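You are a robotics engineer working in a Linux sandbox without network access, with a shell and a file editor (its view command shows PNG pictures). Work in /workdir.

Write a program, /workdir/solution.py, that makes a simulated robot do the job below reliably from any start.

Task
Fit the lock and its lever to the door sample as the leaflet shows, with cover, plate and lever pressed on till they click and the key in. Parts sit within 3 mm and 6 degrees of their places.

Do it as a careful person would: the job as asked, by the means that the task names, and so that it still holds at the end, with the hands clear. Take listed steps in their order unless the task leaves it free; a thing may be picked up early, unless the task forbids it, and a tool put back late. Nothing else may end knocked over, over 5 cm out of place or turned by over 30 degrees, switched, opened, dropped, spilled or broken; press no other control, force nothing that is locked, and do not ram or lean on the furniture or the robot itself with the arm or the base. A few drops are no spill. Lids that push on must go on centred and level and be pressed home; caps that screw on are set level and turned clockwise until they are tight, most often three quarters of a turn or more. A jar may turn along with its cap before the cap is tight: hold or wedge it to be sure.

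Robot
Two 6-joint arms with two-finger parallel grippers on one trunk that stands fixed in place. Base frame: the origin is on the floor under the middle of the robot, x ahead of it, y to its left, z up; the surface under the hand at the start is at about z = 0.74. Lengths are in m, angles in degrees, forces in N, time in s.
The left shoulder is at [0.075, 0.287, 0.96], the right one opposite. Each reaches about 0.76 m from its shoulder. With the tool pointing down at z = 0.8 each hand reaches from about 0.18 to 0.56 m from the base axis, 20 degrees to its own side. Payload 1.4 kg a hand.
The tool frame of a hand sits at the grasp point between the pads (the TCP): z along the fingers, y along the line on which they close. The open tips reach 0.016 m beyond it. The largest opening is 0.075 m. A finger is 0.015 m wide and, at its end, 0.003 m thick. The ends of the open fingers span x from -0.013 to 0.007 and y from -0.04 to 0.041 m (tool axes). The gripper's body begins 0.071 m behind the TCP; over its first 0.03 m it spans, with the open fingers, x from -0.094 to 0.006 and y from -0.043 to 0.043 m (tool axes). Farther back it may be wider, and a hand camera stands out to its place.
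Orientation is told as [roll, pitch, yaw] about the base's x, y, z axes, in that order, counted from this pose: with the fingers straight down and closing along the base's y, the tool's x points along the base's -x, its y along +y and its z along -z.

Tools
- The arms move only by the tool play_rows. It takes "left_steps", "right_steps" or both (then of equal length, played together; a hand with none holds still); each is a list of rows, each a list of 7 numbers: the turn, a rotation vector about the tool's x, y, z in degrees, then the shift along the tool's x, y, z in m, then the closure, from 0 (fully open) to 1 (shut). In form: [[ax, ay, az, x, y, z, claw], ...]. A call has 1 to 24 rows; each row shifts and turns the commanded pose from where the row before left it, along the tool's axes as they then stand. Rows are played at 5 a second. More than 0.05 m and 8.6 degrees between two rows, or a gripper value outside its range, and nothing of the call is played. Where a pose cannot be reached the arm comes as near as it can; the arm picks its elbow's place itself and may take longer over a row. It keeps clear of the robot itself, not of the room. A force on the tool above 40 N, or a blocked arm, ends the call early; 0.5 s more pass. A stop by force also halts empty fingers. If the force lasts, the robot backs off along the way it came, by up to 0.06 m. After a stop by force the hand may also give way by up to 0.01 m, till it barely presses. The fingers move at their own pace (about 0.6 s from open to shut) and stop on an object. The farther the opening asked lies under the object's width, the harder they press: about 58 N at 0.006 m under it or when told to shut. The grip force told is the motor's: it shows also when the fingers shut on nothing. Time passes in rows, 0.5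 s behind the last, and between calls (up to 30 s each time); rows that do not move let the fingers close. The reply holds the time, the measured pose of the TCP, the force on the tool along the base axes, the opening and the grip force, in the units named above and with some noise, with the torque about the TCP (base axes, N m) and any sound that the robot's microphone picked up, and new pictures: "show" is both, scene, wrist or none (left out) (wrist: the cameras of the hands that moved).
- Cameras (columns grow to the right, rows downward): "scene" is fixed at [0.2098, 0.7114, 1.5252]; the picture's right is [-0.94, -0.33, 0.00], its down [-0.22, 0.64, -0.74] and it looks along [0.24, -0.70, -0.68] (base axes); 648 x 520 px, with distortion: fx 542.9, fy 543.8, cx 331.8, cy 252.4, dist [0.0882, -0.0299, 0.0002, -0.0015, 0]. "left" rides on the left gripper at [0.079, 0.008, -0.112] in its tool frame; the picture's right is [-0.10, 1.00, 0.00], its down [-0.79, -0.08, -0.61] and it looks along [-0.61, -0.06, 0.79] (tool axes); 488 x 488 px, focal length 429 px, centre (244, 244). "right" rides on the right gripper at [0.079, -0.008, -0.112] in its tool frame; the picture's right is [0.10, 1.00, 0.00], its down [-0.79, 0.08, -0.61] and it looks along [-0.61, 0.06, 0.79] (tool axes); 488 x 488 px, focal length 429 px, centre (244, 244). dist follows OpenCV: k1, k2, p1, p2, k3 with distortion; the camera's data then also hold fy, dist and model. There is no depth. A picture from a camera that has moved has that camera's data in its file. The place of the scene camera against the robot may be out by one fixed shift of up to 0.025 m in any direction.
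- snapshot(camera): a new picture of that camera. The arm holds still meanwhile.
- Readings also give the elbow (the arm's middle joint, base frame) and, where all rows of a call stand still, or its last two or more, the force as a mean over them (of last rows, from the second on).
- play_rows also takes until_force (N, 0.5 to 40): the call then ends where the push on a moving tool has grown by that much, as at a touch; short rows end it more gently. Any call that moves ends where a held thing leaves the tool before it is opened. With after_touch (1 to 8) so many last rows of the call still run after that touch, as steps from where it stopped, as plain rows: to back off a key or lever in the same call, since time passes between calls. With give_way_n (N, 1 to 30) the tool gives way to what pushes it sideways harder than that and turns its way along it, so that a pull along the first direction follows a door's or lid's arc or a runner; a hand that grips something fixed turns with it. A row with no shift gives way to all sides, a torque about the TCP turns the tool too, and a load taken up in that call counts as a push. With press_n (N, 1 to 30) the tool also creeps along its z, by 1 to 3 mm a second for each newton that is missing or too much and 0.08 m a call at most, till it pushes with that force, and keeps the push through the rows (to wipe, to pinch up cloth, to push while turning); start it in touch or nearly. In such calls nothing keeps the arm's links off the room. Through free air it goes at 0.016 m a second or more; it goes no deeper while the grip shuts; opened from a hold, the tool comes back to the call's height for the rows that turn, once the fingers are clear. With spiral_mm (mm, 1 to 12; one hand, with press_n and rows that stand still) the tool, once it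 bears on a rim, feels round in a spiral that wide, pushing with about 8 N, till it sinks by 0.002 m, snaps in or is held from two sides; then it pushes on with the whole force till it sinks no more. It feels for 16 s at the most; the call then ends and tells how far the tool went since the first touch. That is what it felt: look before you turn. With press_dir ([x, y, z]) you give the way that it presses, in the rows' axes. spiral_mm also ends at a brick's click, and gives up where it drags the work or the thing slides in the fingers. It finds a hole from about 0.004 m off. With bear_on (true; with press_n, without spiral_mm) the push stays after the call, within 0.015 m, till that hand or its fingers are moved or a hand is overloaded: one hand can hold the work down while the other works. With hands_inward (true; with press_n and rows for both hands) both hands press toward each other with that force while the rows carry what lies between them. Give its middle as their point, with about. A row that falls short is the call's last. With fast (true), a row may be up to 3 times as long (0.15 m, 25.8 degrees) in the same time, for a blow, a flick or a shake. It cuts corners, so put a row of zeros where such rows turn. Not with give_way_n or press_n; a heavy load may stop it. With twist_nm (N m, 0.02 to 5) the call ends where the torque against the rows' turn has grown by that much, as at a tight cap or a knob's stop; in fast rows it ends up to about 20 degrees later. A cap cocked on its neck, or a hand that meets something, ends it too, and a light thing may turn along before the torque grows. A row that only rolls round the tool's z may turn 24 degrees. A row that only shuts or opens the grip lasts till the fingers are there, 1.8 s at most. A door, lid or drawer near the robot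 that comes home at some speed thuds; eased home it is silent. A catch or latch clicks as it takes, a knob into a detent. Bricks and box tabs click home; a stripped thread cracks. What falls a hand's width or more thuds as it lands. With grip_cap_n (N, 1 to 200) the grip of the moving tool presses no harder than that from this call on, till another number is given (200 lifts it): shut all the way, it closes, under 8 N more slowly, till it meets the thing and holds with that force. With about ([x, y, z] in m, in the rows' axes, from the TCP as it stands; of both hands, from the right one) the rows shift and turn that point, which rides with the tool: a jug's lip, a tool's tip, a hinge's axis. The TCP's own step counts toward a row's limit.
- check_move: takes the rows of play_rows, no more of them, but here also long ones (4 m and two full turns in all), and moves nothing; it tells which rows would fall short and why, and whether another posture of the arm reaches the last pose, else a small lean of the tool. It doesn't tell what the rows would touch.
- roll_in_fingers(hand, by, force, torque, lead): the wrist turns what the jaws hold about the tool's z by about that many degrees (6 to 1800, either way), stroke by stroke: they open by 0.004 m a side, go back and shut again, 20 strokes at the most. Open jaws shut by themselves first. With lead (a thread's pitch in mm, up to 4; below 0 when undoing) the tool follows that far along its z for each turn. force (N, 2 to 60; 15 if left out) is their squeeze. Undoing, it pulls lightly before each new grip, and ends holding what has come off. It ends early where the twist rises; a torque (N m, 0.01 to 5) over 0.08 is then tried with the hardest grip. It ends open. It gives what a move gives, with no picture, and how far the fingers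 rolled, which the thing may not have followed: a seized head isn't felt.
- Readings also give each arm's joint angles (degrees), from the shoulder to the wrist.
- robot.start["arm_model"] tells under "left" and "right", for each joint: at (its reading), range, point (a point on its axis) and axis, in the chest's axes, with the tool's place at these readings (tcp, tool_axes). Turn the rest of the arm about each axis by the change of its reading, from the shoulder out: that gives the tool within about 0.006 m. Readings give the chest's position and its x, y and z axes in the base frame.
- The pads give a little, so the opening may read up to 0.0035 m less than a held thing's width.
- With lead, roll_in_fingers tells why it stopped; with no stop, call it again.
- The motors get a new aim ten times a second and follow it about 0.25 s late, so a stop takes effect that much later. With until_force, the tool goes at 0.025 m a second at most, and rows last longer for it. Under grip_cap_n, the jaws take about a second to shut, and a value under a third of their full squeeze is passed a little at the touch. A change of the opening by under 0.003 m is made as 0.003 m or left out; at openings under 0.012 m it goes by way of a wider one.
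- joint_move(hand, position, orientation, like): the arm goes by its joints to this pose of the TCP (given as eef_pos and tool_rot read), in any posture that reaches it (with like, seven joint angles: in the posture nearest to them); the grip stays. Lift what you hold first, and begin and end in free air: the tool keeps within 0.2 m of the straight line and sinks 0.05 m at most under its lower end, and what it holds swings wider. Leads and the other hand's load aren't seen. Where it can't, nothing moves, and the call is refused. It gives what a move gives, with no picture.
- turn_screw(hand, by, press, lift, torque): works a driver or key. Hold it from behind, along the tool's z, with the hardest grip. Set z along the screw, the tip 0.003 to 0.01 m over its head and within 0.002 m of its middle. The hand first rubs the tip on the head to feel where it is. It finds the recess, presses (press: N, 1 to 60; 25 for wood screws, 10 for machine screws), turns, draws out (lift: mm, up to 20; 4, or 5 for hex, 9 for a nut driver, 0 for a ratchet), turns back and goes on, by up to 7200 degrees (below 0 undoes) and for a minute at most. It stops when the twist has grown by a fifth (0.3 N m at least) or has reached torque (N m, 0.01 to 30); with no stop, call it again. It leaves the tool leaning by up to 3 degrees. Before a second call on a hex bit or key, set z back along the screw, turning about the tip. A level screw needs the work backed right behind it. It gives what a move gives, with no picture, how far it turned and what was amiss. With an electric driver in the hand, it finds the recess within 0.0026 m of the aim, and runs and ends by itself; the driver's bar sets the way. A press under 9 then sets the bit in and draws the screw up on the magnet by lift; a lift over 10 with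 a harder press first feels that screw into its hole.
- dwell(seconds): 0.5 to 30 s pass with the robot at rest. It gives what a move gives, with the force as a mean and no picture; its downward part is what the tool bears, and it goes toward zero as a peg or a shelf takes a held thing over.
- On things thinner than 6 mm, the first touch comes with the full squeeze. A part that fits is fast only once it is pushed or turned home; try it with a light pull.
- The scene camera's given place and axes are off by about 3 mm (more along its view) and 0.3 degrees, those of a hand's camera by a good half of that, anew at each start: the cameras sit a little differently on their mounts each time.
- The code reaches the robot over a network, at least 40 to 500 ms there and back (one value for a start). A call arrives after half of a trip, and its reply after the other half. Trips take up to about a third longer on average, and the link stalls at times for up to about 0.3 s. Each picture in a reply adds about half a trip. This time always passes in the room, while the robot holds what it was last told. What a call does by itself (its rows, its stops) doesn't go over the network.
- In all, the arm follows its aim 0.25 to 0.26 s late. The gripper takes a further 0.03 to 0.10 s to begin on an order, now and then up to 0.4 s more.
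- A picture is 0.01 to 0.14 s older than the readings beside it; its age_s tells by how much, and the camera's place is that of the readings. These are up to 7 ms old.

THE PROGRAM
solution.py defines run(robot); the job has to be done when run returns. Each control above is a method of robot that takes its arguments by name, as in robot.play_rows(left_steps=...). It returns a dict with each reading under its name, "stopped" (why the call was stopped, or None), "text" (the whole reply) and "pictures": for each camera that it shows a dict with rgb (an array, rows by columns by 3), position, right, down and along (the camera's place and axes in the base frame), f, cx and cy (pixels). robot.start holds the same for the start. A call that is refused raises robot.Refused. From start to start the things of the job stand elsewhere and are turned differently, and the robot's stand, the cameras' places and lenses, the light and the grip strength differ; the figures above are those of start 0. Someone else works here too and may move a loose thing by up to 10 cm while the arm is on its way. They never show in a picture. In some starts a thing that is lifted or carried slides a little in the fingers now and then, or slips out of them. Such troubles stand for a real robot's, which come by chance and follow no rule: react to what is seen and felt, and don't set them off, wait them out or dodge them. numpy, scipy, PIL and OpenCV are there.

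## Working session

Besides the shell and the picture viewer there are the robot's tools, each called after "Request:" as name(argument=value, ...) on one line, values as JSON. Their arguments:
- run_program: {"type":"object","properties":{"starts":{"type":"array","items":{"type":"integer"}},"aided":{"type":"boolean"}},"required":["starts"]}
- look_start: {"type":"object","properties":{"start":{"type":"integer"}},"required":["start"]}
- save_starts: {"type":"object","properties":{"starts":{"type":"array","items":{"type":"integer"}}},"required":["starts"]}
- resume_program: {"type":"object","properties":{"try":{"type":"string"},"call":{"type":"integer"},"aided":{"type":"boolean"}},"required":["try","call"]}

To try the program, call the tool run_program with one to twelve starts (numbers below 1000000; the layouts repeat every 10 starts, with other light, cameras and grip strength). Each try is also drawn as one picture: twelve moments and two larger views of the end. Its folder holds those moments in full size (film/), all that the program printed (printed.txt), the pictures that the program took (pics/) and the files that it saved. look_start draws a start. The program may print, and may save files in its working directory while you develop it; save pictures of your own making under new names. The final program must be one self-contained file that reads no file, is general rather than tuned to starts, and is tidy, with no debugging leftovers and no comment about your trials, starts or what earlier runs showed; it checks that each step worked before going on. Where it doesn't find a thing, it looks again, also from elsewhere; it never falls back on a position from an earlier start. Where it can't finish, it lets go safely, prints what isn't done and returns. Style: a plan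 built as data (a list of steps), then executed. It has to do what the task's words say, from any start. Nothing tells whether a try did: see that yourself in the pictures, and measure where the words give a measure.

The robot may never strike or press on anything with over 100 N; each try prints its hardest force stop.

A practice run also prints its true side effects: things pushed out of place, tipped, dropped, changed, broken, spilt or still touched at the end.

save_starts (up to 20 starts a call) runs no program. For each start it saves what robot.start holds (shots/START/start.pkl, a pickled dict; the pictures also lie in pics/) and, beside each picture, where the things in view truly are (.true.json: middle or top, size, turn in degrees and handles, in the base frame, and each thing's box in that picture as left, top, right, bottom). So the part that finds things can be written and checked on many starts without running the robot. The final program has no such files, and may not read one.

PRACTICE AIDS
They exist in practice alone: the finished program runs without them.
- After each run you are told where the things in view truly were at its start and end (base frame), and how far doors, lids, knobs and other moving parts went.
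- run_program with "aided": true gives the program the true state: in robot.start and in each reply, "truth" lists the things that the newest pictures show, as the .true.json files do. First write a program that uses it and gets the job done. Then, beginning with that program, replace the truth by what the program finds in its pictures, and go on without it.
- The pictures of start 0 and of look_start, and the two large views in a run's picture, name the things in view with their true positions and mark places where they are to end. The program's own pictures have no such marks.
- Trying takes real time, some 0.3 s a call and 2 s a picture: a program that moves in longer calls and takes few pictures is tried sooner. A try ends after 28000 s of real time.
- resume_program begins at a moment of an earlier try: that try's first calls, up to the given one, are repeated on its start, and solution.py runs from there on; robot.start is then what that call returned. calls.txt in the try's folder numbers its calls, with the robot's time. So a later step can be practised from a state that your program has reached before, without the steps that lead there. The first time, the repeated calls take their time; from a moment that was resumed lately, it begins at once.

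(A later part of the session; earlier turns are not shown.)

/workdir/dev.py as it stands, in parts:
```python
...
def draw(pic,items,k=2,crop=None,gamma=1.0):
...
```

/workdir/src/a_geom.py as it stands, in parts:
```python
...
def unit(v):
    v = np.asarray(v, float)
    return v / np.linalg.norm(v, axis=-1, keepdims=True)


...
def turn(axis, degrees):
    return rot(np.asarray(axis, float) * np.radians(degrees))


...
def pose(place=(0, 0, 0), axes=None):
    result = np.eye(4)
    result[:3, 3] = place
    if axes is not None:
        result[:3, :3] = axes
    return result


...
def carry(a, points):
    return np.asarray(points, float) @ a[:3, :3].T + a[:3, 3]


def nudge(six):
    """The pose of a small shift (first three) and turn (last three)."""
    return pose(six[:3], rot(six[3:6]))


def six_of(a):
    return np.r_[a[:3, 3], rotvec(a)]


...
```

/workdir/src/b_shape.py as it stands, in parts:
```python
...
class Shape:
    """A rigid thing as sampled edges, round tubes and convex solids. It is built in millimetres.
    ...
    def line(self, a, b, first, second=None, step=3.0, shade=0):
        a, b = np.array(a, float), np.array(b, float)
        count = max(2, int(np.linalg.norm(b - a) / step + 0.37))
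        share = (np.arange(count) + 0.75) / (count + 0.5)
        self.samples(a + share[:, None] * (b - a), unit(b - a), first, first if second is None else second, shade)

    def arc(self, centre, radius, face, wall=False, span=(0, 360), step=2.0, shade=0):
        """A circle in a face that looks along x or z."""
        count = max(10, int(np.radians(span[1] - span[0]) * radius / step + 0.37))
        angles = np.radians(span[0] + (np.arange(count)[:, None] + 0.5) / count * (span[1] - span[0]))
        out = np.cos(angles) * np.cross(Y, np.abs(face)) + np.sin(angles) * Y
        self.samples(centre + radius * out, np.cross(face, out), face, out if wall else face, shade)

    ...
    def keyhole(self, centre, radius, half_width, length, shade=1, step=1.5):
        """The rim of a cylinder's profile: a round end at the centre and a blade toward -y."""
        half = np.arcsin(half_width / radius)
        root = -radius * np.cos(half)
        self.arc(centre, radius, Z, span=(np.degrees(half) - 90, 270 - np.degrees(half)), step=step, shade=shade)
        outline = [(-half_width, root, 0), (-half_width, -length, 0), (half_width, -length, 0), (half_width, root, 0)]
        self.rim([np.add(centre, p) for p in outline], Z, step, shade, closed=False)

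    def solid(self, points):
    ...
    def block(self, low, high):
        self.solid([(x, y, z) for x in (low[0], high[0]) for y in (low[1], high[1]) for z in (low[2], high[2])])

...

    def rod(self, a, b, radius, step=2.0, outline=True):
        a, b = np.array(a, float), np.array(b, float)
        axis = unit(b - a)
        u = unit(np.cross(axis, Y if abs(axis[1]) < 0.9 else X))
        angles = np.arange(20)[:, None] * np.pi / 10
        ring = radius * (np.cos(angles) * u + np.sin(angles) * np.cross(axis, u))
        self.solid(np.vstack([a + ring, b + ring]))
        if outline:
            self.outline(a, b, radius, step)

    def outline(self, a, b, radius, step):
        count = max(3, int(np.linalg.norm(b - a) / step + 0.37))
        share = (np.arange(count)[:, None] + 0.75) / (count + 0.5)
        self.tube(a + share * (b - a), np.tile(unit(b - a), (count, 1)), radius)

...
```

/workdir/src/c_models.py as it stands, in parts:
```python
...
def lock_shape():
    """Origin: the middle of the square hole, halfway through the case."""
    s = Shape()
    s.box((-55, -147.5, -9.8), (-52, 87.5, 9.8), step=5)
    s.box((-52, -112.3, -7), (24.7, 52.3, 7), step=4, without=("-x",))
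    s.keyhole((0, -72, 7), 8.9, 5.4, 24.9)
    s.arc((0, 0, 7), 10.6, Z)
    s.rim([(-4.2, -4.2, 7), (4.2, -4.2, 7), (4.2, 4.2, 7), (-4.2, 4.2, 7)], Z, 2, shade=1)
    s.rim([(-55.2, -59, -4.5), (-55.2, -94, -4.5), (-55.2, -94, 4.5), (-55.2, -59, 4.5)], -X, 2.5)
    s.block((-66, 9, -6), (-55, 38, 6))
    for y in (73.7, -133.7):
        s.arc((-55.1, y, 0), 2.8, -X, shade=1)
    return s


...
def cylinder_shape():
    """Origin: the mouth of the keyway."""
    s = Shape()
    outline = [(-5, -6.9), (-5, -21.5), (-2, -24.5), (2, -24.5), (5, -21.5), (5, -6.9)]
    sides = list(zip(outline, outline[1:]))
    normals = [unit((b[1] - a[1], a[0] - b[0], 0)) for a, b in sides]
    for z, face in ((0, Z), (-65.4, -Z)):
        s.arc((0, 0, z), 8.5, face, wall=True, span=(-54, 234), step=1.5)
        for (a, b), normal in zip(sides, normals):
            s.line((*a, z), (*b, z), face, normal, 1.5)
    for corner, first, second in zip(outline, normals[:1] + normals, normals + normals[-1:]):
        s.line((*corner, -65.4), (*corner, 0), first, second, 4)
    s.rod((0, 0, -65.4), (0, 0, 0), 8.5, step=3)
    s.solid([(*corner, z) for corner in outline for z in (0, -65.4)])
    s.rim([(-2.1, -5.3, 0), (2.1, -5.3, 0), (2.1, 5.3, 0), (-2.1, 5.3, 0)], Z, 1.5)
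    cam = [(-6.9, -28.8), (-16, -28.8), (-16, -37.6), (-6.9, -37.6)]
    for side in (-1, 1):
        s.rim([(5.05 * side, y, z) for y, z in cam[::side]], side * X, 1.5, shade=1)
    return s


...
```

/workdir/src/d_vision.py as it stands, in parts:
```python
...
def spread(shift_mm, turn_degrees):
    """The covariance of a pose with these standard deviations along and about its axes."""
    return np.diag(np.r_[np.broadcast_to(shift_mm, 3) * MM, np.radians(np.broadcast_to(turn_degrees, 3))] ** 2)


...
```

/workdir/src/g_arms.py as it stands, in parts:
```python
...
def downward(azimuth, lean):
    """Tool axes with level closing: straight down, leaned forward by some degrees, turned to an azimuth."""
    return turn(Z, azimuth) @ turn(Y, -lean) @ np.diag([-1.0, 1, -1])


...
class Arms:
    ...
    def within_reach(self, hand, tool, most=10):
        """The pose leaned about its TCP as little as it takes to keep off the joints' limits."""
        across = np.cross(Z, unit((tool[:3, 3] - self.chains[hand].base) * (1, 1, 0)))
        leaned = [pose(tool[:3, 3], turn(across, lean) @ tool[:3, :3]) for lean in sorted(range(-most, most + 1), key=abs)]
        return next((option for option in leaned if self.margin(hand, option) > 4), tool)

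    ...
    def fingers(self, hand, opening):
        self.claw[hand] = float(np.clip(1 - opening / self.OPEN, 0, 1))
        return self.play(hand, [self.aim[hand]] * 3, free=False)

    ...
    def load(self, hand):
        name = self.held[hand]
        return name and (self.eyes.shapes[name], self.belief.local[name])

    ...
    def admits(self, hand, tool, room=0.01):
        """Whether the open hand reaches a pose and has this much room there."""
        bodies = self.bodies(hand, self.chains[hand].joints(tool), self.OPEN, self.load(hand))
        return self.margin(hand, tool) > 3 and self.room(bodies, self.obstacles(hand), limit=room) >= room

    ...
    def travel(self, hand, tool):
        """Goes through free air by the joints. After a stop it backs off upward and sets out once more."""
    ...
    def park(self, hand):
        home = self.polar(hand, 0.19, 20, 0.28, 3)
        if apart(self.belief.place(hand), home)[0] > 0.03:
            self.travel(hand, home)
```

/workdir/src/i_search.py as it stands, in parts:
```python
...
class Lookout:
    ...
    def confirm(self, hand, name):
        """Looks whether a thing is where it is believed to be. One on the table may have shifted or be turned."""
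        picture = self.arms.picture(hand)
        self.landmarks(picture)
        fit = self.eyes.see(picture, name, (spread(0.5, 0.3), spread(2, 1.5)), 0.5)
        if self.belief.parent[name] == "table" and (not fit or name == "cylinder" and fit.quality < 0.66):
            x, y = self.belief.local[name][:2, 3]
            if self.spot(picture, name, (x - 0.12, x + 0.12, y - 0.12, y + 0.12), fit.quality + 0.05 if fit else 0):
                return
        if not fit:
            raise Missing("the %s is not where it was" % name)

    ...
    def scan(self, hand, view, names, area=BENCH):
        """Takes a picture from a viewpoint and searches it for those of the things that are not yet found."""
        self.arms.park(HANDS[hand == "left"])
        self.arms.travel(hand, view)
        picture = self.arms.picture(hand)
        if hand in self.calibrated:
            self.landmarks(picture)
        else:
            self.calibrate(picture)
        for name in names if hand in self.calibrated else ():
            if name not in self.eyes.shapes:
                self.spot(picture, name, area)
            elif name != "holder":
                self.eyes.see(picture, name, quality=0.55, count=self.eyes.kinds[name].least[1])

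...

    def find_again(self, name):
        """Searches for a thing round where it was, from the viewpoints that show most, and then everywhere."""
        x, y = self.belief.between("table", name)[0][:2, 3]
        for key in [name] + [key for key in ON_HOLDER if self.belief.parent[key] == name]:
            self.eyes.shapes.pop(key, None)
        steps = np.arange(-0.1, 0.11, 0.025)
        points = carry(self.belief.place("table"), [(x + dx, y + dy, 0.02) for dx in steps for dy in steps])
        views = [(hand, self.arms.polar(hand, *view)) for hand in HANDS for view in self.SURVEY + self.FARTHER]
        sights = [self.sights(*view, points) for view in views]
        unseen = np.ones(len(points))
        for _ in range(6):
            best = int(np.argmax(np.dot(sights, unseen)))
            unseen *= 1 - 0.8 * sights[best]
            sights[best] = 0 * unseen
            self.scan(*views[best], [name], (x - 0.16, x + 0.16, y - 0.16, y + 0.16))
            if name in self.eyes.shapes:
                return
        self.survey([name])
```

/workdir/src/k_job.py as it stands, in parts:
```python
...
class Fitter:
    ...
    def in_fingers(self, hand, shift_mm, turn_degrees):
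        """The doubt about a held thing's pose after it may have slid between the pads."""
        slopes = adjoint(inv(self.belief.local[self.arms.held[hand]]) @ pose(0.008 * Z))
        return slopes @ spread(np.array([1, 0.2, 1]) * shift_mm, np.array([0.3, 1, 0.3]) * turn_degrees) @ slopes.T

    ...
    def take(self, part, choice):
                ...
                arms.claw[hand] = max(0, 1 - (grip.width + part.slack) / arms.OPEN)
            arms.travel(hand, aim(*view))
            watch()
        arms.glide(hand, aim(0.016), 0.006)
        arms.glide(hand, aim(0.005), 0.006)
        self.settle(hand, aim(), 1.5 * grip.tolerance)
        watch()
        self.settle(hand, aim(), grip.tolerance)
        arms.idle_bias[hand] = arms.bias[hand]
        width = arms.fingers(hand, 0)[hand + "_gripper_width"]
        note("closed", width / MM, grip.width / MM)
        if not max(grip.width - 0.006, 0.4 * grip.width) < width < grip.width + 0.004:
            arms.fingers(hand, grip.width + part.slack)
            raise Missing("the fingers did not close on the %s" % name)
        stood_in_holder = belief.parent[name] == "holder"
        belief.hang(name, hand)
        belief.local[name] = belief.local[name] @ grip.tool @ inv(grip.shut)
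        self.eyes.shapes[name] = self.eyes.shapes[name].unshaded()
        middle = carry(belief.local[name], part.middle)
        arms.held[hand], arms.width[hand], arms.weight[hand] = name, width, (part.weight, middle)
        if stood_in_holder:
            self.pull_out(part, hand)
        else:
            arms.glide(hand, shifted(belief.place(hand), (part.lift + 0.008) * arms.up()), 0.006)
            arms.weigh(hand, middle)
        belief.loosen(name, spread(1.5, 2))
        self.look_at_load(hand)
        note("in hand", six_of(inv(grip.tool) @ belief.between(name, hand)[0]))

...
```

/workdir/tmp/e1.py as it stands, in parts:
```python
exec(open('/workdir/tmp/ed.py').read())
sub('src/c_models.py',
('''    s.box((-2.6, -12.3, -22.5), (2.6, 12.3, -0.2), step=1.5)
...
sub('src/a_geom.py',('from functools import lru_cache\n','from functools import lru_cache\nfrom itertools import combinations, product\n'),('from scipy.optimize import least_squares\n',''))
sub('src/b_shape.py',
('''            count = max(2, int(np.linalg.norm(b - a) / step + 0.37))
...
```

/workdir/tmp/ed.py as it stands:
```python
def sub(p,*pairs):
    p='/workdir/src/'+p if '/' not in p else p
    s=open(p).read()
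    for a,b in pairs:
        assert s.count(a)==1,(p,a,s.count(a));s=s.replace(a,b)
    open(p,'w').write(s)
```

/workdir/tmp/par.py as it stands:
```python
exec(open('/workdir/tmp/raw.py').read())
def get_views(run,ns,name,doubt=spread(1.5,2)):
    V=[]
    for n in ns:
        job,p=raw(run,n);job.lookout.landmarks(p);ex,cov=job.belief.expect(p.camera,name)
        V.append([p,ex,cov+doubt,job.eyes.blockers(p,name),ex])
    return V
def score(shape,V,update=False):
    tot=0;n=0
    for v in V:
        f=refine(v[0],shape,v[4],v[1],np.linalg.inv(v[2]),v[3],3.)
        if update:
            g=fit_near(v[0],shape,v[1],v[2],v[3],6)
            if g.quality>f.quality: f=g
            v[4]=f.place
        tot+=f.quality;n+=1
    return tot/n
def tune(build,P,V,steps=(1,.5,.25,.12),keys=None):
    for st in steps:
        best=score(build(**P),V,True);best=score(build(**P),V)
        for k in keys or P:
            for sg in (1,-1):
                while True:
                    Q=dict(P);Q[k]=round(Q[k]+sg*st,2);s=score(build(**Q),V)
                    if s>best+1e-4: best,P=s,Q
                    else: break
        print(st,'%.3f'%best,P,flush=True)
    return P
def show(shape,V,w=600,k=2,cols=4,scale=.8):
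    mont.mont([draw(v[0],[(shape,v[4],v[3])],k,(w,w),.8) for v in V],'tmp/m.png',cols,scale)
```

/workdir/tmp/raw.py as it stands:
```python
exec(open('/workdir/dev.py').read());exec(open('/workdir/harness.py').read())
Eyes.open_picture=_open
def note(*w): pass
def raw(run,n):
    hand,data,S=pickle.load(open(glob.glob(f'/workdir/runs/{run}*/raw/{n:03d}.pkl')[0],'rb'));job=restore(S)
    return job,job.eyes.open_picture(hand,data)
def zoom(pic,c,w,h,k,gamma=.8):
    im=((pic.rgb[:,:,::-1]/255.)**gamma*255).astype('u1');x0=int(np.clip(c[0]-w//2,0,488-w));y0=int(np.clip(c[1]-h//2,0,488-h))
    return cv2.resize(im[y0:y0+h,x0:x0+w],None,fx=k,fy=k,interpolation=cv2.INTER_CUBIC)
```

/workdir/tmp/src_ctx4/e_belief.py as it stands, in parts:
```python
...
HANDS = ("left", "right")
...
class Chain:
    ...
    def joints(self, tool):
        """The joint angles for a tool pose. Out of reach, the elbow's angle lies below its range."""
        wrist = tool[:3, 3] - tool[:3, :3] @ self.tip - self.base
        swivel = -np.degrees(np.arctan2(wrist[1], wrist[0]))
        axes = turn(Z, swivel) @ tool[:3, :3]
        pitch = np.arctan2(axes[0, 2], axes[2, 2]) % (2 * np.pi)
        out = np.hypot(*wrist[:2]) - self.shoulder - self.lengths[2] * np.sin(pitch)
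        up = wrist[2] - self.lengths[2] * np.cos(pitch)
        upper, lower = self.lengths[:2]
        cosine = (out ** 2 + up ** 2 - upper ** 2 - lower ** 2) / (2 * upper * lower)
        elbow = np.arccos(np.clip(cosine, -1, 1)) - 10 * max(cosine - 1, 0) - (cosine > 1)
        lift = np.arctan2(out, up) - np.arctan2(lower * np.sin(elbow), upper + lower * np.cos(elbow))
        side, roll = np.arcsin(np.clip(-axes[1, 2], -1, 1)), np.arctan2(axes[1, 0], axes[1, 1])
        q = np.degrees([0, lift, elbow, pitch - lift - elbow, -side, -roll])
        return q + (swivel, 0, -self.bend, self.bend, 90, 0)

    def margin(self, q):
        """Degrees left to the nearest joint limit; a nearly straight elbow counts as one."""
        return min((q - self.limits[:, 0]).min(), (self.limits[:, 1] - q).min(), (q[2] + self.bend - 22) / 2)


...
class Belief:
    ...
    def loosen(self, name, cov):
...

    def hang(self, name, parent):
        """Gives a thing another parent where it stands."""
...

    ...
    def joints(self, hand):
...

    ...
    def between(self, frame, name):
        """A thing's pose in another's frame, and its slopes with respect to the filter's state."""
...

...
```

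```bash
cd /workdir && cat > tmp/e.py <<'E'
exec(open('/workdir/tmp/ed.py').read())
sub('src/k_job.py',('''        arms.idle_bias[hand] = arms.bias[hand]
        width = arms.fingers(hand, 0)[hand + "_gripper_width"]
''','''        arms.idle_bias[hand] = arms.bias[hand]
        off = six_of(inv(grip.tool) @ belief.between(name, hand)[0]) * (1, 0, 1, 1, 1, 1)
        width = arms.fingers(hand, 0)[hand + "_gripper_width"]
'''),('''        belief.hang(name, hand)
        belief.local[name] = belief.local[name] @ grip.tool @ inv(grip.shut)
''','''        belief.put(name, hand, inv(grip.shut @ nudge(off)), spread(0.5, 0.8))
'''),('''        belief.loosen(name, spread(1.5, 2))
''','''        belief.loosen(name, self.in_fingers(hand, 1.8, 2.5))
'''))
E
python tmp/e.py; cat > tmp/p3.py <<'E'
exec(open('/workdir/tmp/par.py').read())
V=[]
for d in ('039_start55','039_start52','039_start53','039_start54','039_start58','038_start45','038_start47'):
    n=[int(f[-7:-4]) for f in sorted(glob.glob('runs/%s/raw/*.pkl'%d))[5:25] if pickle.load(open(f,'rb'))[2]['a']['held']['left']=='lock'][0]
    V+=get_views(d,[n-2,n+1],'lock',spread(1,.7))
base=lock_shape
def build(y0,y1,b,t,x,m,ring,rz,back,top,fz):
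    s=Shape()
    s.box((-55, -147.5, -fz), (-52, 87.5, fz), step=5)
    s.box((-52, -112.3, -7), (back, 52.3, top), step=4, without=("-x",))
    s.keyhole((0, -72, top), 8.9, 5.4, 24.9)
    s.arc((0, 0, rz), ring, Z)
    s.rim([(-4.2, -4.2, rz), (4.2, -4.2, rz), (4.2, 4.2, rz), (-4.2, 4.2, rz)], Z, 2, shade=1)
    s.rim([(-55.2, -59, -4.5), (-55.2, -94, -4.5), (-55.2, -94, 4.5), (-55.2, -59, 4.5)], -X, 2.5)
    prof=[(-55,-b),(m,-b),(x,-t),(x,t),(m,b),(-55,b)]
    N=[unit((a[1]-c[1],0,c[0]-a[0])) for a,c in zip(prof,prof[1:])]
    for (px,pz),f,g in list(zip(prof[1:],N,N[1:])): s.line((px,y0,pz),(px,y1,pz),f,g,2.5)
    for y,face in ((y0,-Y),(y1,Y)):
        for a,c,f in list(zip(prof,prof[1:],N))[1:4]: s.line((a[0],y,a[1]),(c[0],y,c[1]),face,f,1.5)
    s.solid([(px,y,pz) for px,pz in prof for y in (y0,y1)])
    for y in (73.7, -133.7): s.arc((-55.1, y, 0), 2.8, -X, shade=1)
    return s
P=dict(y0=9,y1=38,b=6,t=1.5,x=-66,m=-56,ring=10.6,rz=7,back=24.7,top=7,fz=9.8)
print(score(base(),V,True),np.round([score(base(),[v]) for v in V],2))
P=tune(build,P,V,(1,.5,.25,.12))
print(np.round([score(build(**P),[v]) for v in V],2))
cv2.imwrite('tmp/m.png',np.hstack([draw(v[0],[(build(**P),v[4],v[3])],3,None,.8)[:900,450:1000] for v in (V[0],V[1],V[3])]))
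E
python tmp/p3.py
```

```text
0.6887956477838443 [0.68 0.65 0.69 0.78 0.68 0.71 0.7  0.74 0.69 0.64 0.76 0.63 0.68 0.58]
1 0.641 {'y0': 9, 'y1': 38, 'b': 5, 't': 1.5, 'x': -66, 'm': -55, 'ring': 10.6, 'rz': 6, 'back': 20.7, 'top': 7, 'fz': 9.8}
0.5 0.646 {'y0': 9, 'y1': 38, 'b': 5.5, 't': 1.5, 'x': -66, 'm': -55.5, 'ring': 10.6, 'rz': 6, 'back': 20.7, 'top': 7, 'fz': 9.8}
0.25 0.647 {'y0': 9, 'y1': 38, 'b': 5.5, 't': 1.5, 'x': -66, 'm': -55.25, 'ring': 10.6, 'rz': 6, 'back': 20.7, 'top': 7, 'fz': 9.8}
0.12 0.648 {'y0': 9, 'y1': 38, 'b': 5.5, 't': 1.38, 'x': -65.88, 'm': -55.25, 'ring': 10.6, 'rz': 6, 'back': 20.7, 'top': 7, 'fz': 9.8}
[0.67 0.66 0.63 0.56 0.71 0.63 0.69 0.61 0.71 0.62 0.73 0.62 0.63 0.59]/workdir/src/a_geom.py:18: RuntimeWarning: invalid value encountered in divide
  return v / np.linalg.norm(v, axis=-1, keepdims=True)
```

View /workdir/tmp/m.png

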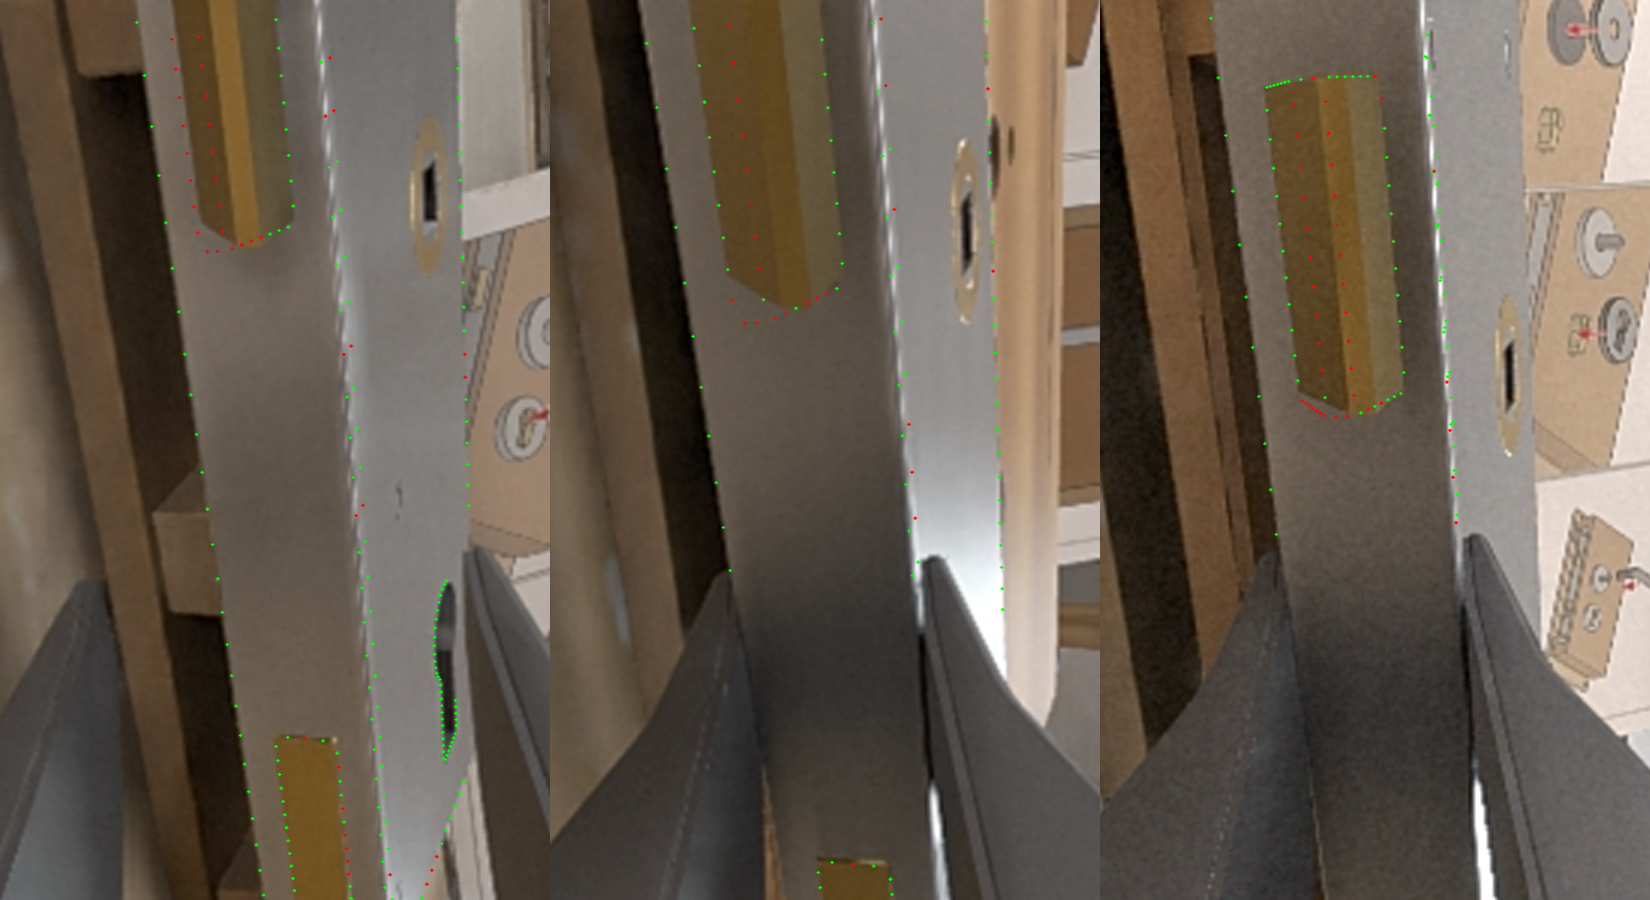

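```bash
cd /workdir && sed -i "s/prof=\[(-55,-b),(m,-b),(x,-t),(x,t),(m,b),(-55,b)\]/prof=[(-54,-b),(-55,-b),(x,t),(x,m),(-55,b),(-54,b)]/; s/^P=dict(y0.*/P=dict(y0=9,y1=38,b=5.7,t=1.8,x=-65,m=4.5,ring=10.6,rz=7,back=24.7,top=7,fz=9.8)/; s/^P=tune(build,P,V,(1,.5,.25,.12))/P=tune(build,P,V,(1,.5,.25,.12),['y0','y1','b','t','x','m'])/; s/,'039_start52'//" tmp/p3.py && python tmp/p3.py
```

```text
0.6809530550714324 [0.68 0.65 0.68 0.71 0.7  0.74 0.69 0.64 0.76 0.63 0.68 0.58]
1 0.679 {'y0': 10, 'y1': 38, 'b': 5.7, 't': 2.8, 'x': -66, 'm': 5.5, 'ring': 10.6, 'rz': 7, 'back': 24.7, 'top': 7, 'fz': 9.8}
0.5 0.678 {'y0': 10, 'y1': 38, 'b': 5.7, 't': 2.8, 'x': -66, 'm': 5.5, 'ring': 10.6, 'rz': 7, 'back': 24.7, 'top': 7, 'fz': 9.8}
0.25 0.686 {'y0': 9.75, 'y1': 38, 'b': 5.45, 't': 2.8, 'x': -65.75, 'm': 5.5, 'ring': 10.6, 'rz': 7, 'back': 24.7, 'top': 7, 'fz': 9.8}
0.12 0.692 {'y0': 9.87, 'y1': 38.12, 'b': 5.57, 't': 2.8, 'x': -65.87, 'm': 5.5, 'ring': 10.6, 'rz': 7, 'back': 24.7, 'top': 7, 'fz': 9.8}
[0.71 0.66 0.72 0.74 0.69 0.66 0.7  0.67 0.78 0.67 0.66 0.65]
```

View /workdir/tmp/m.png

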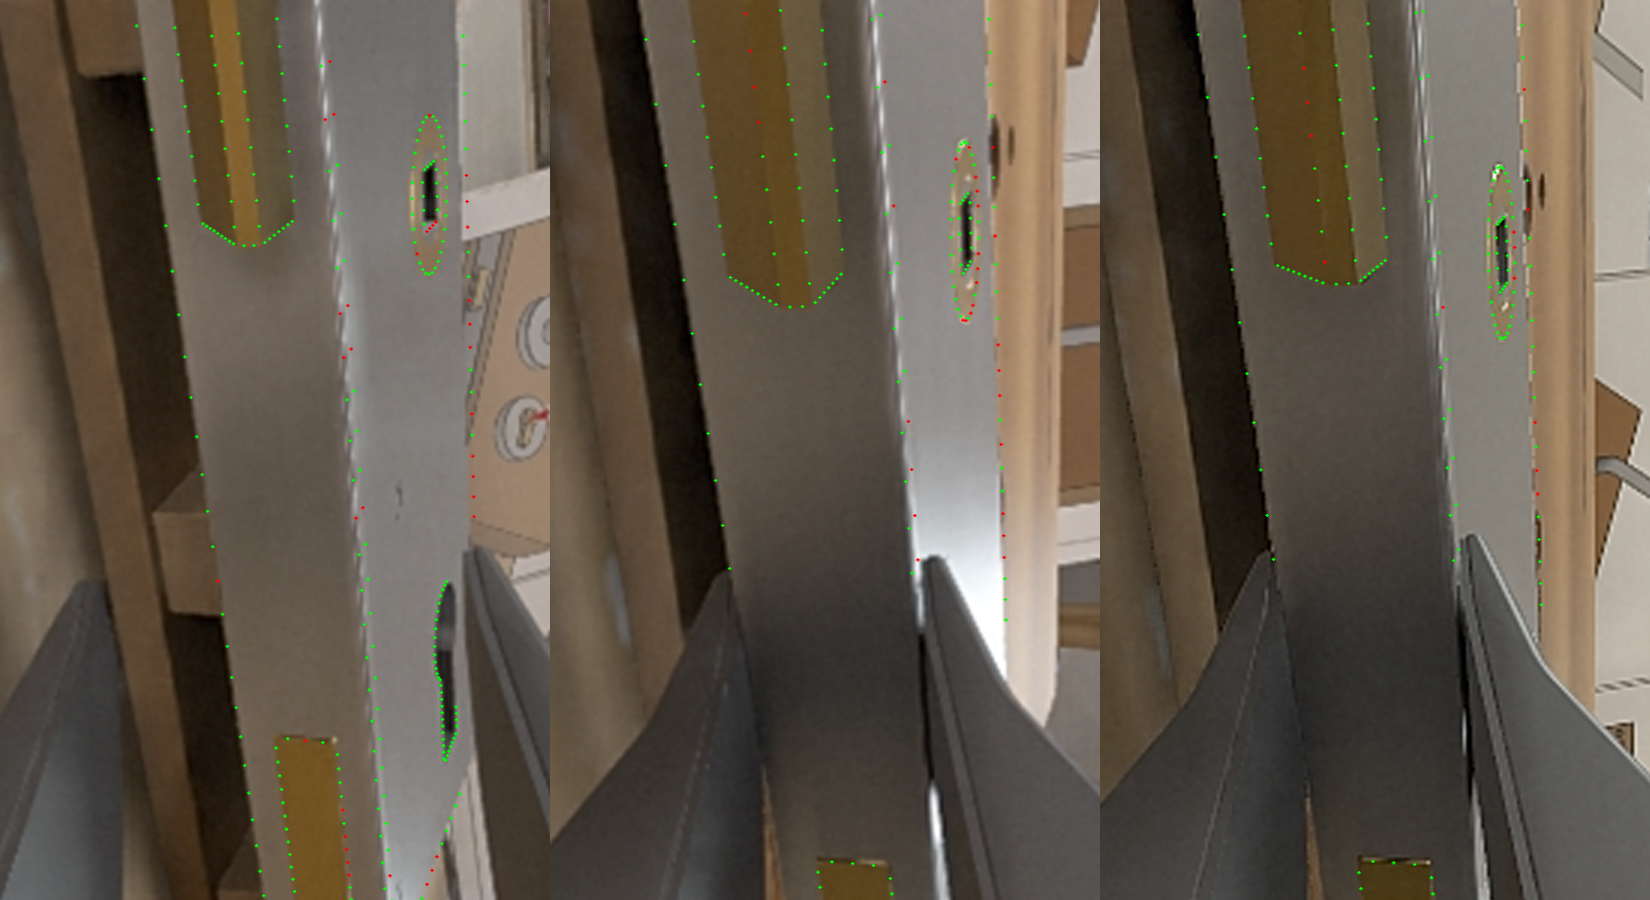

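```bash
cd /workdir && python - <<'E'
s=open('tmp/p3.py').read()
s=s.replace("back,top,fz):\n    s=Shape()","back,top,fz,r1,r2):\n    s=Shape();s.rounding=r1").replace("    s.box((-52,","    s.rounding=r2\n    s.box((-52,").replace("    s.keyhole(","    s.rounding=0\n    s.keyhole(")
s=s.replace("P=dict(y0=9,y1=38,b=5.7,t=1.8,x=-65,m=4.5,","P=dict(r1=0,r2=0,y0=10,y1=38,b=5.5,t=2.8,x=-66,m=5.5,").replace("(1,.5,.25,.12),['y0','y1','b','t','x','m']","(.3,.15,.1),['r1','r2','rz','fz','ring','back']").replace("[n-2,n+1]","[n-3,n-2,n+1]")
open('tmp/p3.py','w').write(s)
E
python tmp/p3.py
```

```text
0.6931613824066987 [0.72 0.68 0.65 0.71 0.68 0.71 0.73 0.7  0.74 0.73 0.69 0.64 0.77 0.76 0.63 0.65 0.68 0.58]
0.3 0.744 {'r1': 0, 'r2': 4.2, 'y0': 10, 'y1': 38, 'b': 5.5, 't': 2.8, 'x': -66, 'm': 5.5, 'ring': 10.6, 'rz': 6.7, 'back': 24.7, 'top': 7, 'fz': 9.8}
0.15 0.745 {'r1': 0, 'r2': 4.2, 'y0': 10, 'y1': 38, 'b': 5.5, 't': 2.8, 'x': -66, 'm': 5.5, 'ring': 10.6, 'rz': 6.7, 'back': 24.7, 'top': 7, 'fz': 9.8}
0.1 0.745 {'r1': 0, 'r2': 4.2, 'y0': 10, 'y1': 38, 'b': 5.5, 't': 2.8, 'x': -66, 'm': 5.5, 'ring': 10.6, 'rz': 6.7, 'back': 24.7, 'top': 7, 'fz': 9.8}
[0.77 0.75 0.72 0.8  0.77 0.77 0.75 0.75 0.6  0.79 0.73 0.71 0.81 0.81 0.7  0.76 0.71 0.7 ]
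```

```bash
cd /workdir && cat > tmp/e.py <<'E'
exec(open('/workdir/tmp/ed.py').read())
sub('src/c_models.py',('''    s.block((-66, 9, -6), (-55, 38, 6))
''','''    latch = [(-55, -5.5), (-66, 2.8), (-66, 5.5), (-55, 5.5)]
    s.prism([(x, 10, z) for x, z in latch], 28 * Y, 2.0)
'''),('''    outline = [(-5, -6.9), (-5, -21.5), (-2, -24.5), (2, -24.5), (5, -21.5), (5, -6.9)]
    sides = list(zip(outline, outline[1:]))
    normals = [unit((b[1] - a[1], a[0] - b[0], 0)) for a, b in sides]
    for z, face in ((0, Z), (-65.4, -Z)):
        s.arc((0, 0, z), 8.5, face, wall=True, span=(-54, 234), step=1.5)
        for (a, b), normal in zip(sides, normals):
            s.line((*a, z), (*b, z), face, normal, 1.5)
    for corner, first, second in zip(outline, normals[:1] + normals, normals + normals[-1:]):
        s.line((*corner, -65.4), (*corner, 0), first, second, 4)
    s.rod((0, 0, -65.4), (0, 0, 0), 8.5, step=3)
    s.solid([(*corner, z) for corner in outline for z in (0, -65.4)])
''','''    blade = [(-5, -6.9), (-5, -21.5), (-2, -24.5), (2, -24.5), (5, -21.5), (5, -6.9)]
    s.prism([(x, y, -65.4) for x, y in blade], 65.4 * Z, 4)
    for z, face in ((0, Z), (-65.4, -Z)):
        s.arc((0, 0, z), 8.5, face, wall=True, span=(-54, 234), step=1.5)
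    s.rod((0, 0, -65.4), (0, 0, 0), 8.5, step=3)
'''))
sub('src/b_shape.py',('''    def rod(self,''','''    def prism(self, corners, length, step):
        """An open run of corners, counter-clockwise round the vector `length`, drawn out along it."""
        corners, axis = np.array(corners, float), unit(length)
        normals = list(unit(np.cross(np.diff(corners, axis=0), axis)))
        for a, b, normal in zip(corners, corners[1:], normals):
            self.line(a, b, -axis, normal, 1.5)
            self.line(a + length, b + length, axis, normal, 1.5)
        for corner, first, second in zip(corners, normals[:1] + normals, normals + normals[-1:]):
            self.line(corner, corner + length, first, second, step)
        self.solid(np.vstack([corners, corners + length]))

    def rod(self,'''))
sub('src/e_belief.py',('''        """The joint angles for a tool pose. Out of reach, the elbow's angle lies below its range."""
        wrist = tool[:3, 3] - tool[:3, :3] @ self.tip - self.base
        swivel = -np.degrees(np.arctan2(wrist[1], wrist[0]))
        axes = turn(Z, swivel) @ tool[:3, :3]
        pitch = np.arctan2(axes[0, 2], axes[2, 2]) % (2 * np.pi)
        out = np.hypot(*wrist[:2]) - self.shoulder - self.lengths[2] * np.sin(pitch)
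        up = wrist[2] - self.lengths[2] * np.cos(pitch)
''','''        """The joint angles for a tool pose, or for many. Out of reach, the elbow's angle lies below its range."""
        x, y, z = (tool[..., :3, 3] - tool[..., :3, :3] @ self.tip - self.base).T
        swivel, columns = -np.arctan2(y, x), tool[..., :3, :3].T
        ahead = np.cos(swivel) * columns[:, 0] - np.sin(swivel) * columns[:, 1]
        aside = np.sin(swivel) * columns[:, 0] + np.cos(swivel) * columns[:, 1]
        pitch = np.arctan2(ahead[2], columns[2, 2]) % (2 * np.pi)
        out = np.hypot(x, y) - self.shoulder - self.lengths[2] * np.sin(pitch)
        up = z - self.lengths[2] * np.cos(pitch)
'''),('10 * max(cosine - 1, 0)','10 * np.maximum(cosine - 1, 0)'),
('''        side, roll = np.arcsin(np.clip(-axes[1, 2], -1, 1)), np.arctan2(axes[1, 0], axes[1, 1])
        q = np.degrees([0, lift, elbow, pitch - lift - elbow, -side, -roll])
        return q + (swivel, 0, -self.bend, self.bend, 90, 0)
''','''        side, roll = np.arcsin(np.clip(aside[2], -1, 1)), -np.arctan2(aside[0], aside[1])
        return np.degrees([swivel, lift, elbow, pitch - lift - elbow, side, roll]).T + (0, 0, -self.bend, self.bend, 90, 0)
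'''),('''        return min((q - self.limits[:, 0]).min(), (self.limits[:, 1] - q).min(), (q[2] + self.bend - 22) / 2)
''','''        nearest = np.minimum(q - self.limits[:, 0], self.limits[:, 1] - q).min(-1)
        return np.minimum(nearest, (q[..., 2] + self.bend - 22) / 2)
'''))
sub('src/i_search.py',('(spread(0.5, 0.3), spread(2, 1.5)), 0.5)','(spread(0.5, 0.3), spread(2, 1.5)), 0.4)'),
('''        if self.belief.parent[name] == "table" and (not fit or name == "cylinder" and fit.quality < 0.66):''','''        if self.belief.parent[name] == "table" and (not fit or fit.quality < (0.66 if name == "cylinder" else 0.5)):'''),
('''        self.arms.park(HANDS[hand == "left"])
        self.arms.travel(hand, view)
''','''        view = self.arms.within_reach(hand, view)
        if not self.arms.admits(hand, view):
            return
        self.arms.park(HANDS[hand == "left"])
        self.arms.travel(hand, view)
'''),
('''    def find_again(self, name):''','''    def viewpoints(self, target, scatter):
        """Yields hands and poses from which the cameras see the region round a point, from ever other sides."""
        views = []
        for hand in HANDS:
            mount = self.belief.local[hand + " camera"]
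            bearing = np.degrees(np.arctan2(*(target - self.arms.chains[hand].base)[1::-1]))
            for swing, lean, distance in product(range(-60, 61, 30), range(-15, 46, 15), (0.25, 0.32, 0.42)):
                axes = downward(bearing + swing, lean)
                tool = pose(target - axes @ carry(mount, distance * unit((0, -0.2, 1))), axes)
                if self.arms.margin(hand, tool) > 5:
                    views.append((hand, tool, unit((tool @ mount)[:3, 3] - target)))
        points = target + np.random.default_rng(0).normal(size=(60, 3)) * (scatter, scatter, 0)
        sights = np.array([self.sights(hand, tool, points) for hand, tool, _ in views]).reshape(-1, len(points))
        unseen, fresh = np.ones(len(points)), np.ones(len(views))
        while (sights @ unseen * fresh).any():
            best = np.argmax(sights @ unseen * fresh)
            hand, tool, side = views[best]
            fresh[best] = 0
            if self.arms.admits(hand, tool, 0.025):
                unseen *= 1 - 0.5 * sights[best]
                fresh *= [1 - 0.8 * max(side @ view[2], 0) ** 8 for view in views]
                yield hand, tool

    def find_again(self, name):'''))
E
python tmp/e.py; cat > tmp/t.py <<'E'
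exec(open('/workdir/tmp/raw.py').read())
job,p=raw('039_start55',20);c=job.belief.chains['left']
r=np.random.default_rng(0);Q=r.uniform(c.limits[:,0]*.3+(0,20,30,0,30,0),c.limits[:,1]*.6,size=(5,6));T=np.array([c.tool(q) for q in Q])
print(np.abs(c.joints(T)-Q).max(),np.abs(c.joints(T[0])-Q[0]).max(),c.margin(Q),c.margin(Q[0]),c.joints(np.array([T,T])).shape,np.abs(c.joints(np.array([T,T]))[1]-Q).max())
s=lock_shape();print(s.edges[-90:-70:4,:12]*1.0)
t=time.time()
for tg in ((.59,-.3,.76),(.3,0,.76),(.66,-.5,.76)):
  for k,(h,tool) in zip(range(6),job.lookout.viewpoints(np.array(tg),.05)): print(h,(tool@job.belief.local[h+' camera'])[:3,3]-tg,end='; ')
  print()
print(time.time()-t)
E
python tmp/t.py; python mont.py tmp/m.png 3 .6 runs/039_start51/dbg/00[345].jpg runs/039_start51/dbg/01[123].jpg
```

```text
1.8474111129762605e-13 1.8474111129762605e-13 [-1.05 17.65 24.57 -1.52 34.52] -1.0513817003867985 (2, 5, 6) 1.8474111129762605e-13
[[-0.06  0.01  0.01  1.    0.    0.   -0.   -1.   -0.    0.    0.    1.  ]
 [-0.06  0.01  0.01  1.    0.    0.   -0.   -1.   -0.    0.    0.    1.  ]
 [-0.06  0.04  0.01  1.    0.    0.    0.    1.    0.    0.    0.    1.  ]
 [-0.06  0.04  0.01  1.    0.    0.    0.    1.    0.    0.    0.    1.  ]
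 [-0.06  0.02 -0.01  0.    1.    0.   -0.6   0.   -0.8  -0.6   0.   -0.8 ]]
right [-0.09  0.14  0.19]; right [-0.3  -0.01  0.1 ]; right [-0.12 -0.24  0.18]; right [-0.16 -0.01  0.19]; right [-0.26 -0.16  0.1 ]; right [-0.15  0.22  0.18]; 
left [0.1  0.22 0.08]; right [ 0.1  -0.22  0.08]; left [-0.06  0.09  0.22]; right [-0.12 -0.17  0.24]; left [-0.03  0.3   0.1 ]; right [-0.02 -0.24  0.08]; 
right [-0.26 -0.07  0.18]; right [-0.19  0.19  0.18]; right [-0.26  0.07  0.18]; right [-0.29 -0.07  0.1 ]; right [-0.28  0.29  0.13]; right [-0.38  0.11  0.13]; 
0.8384647369384766
```

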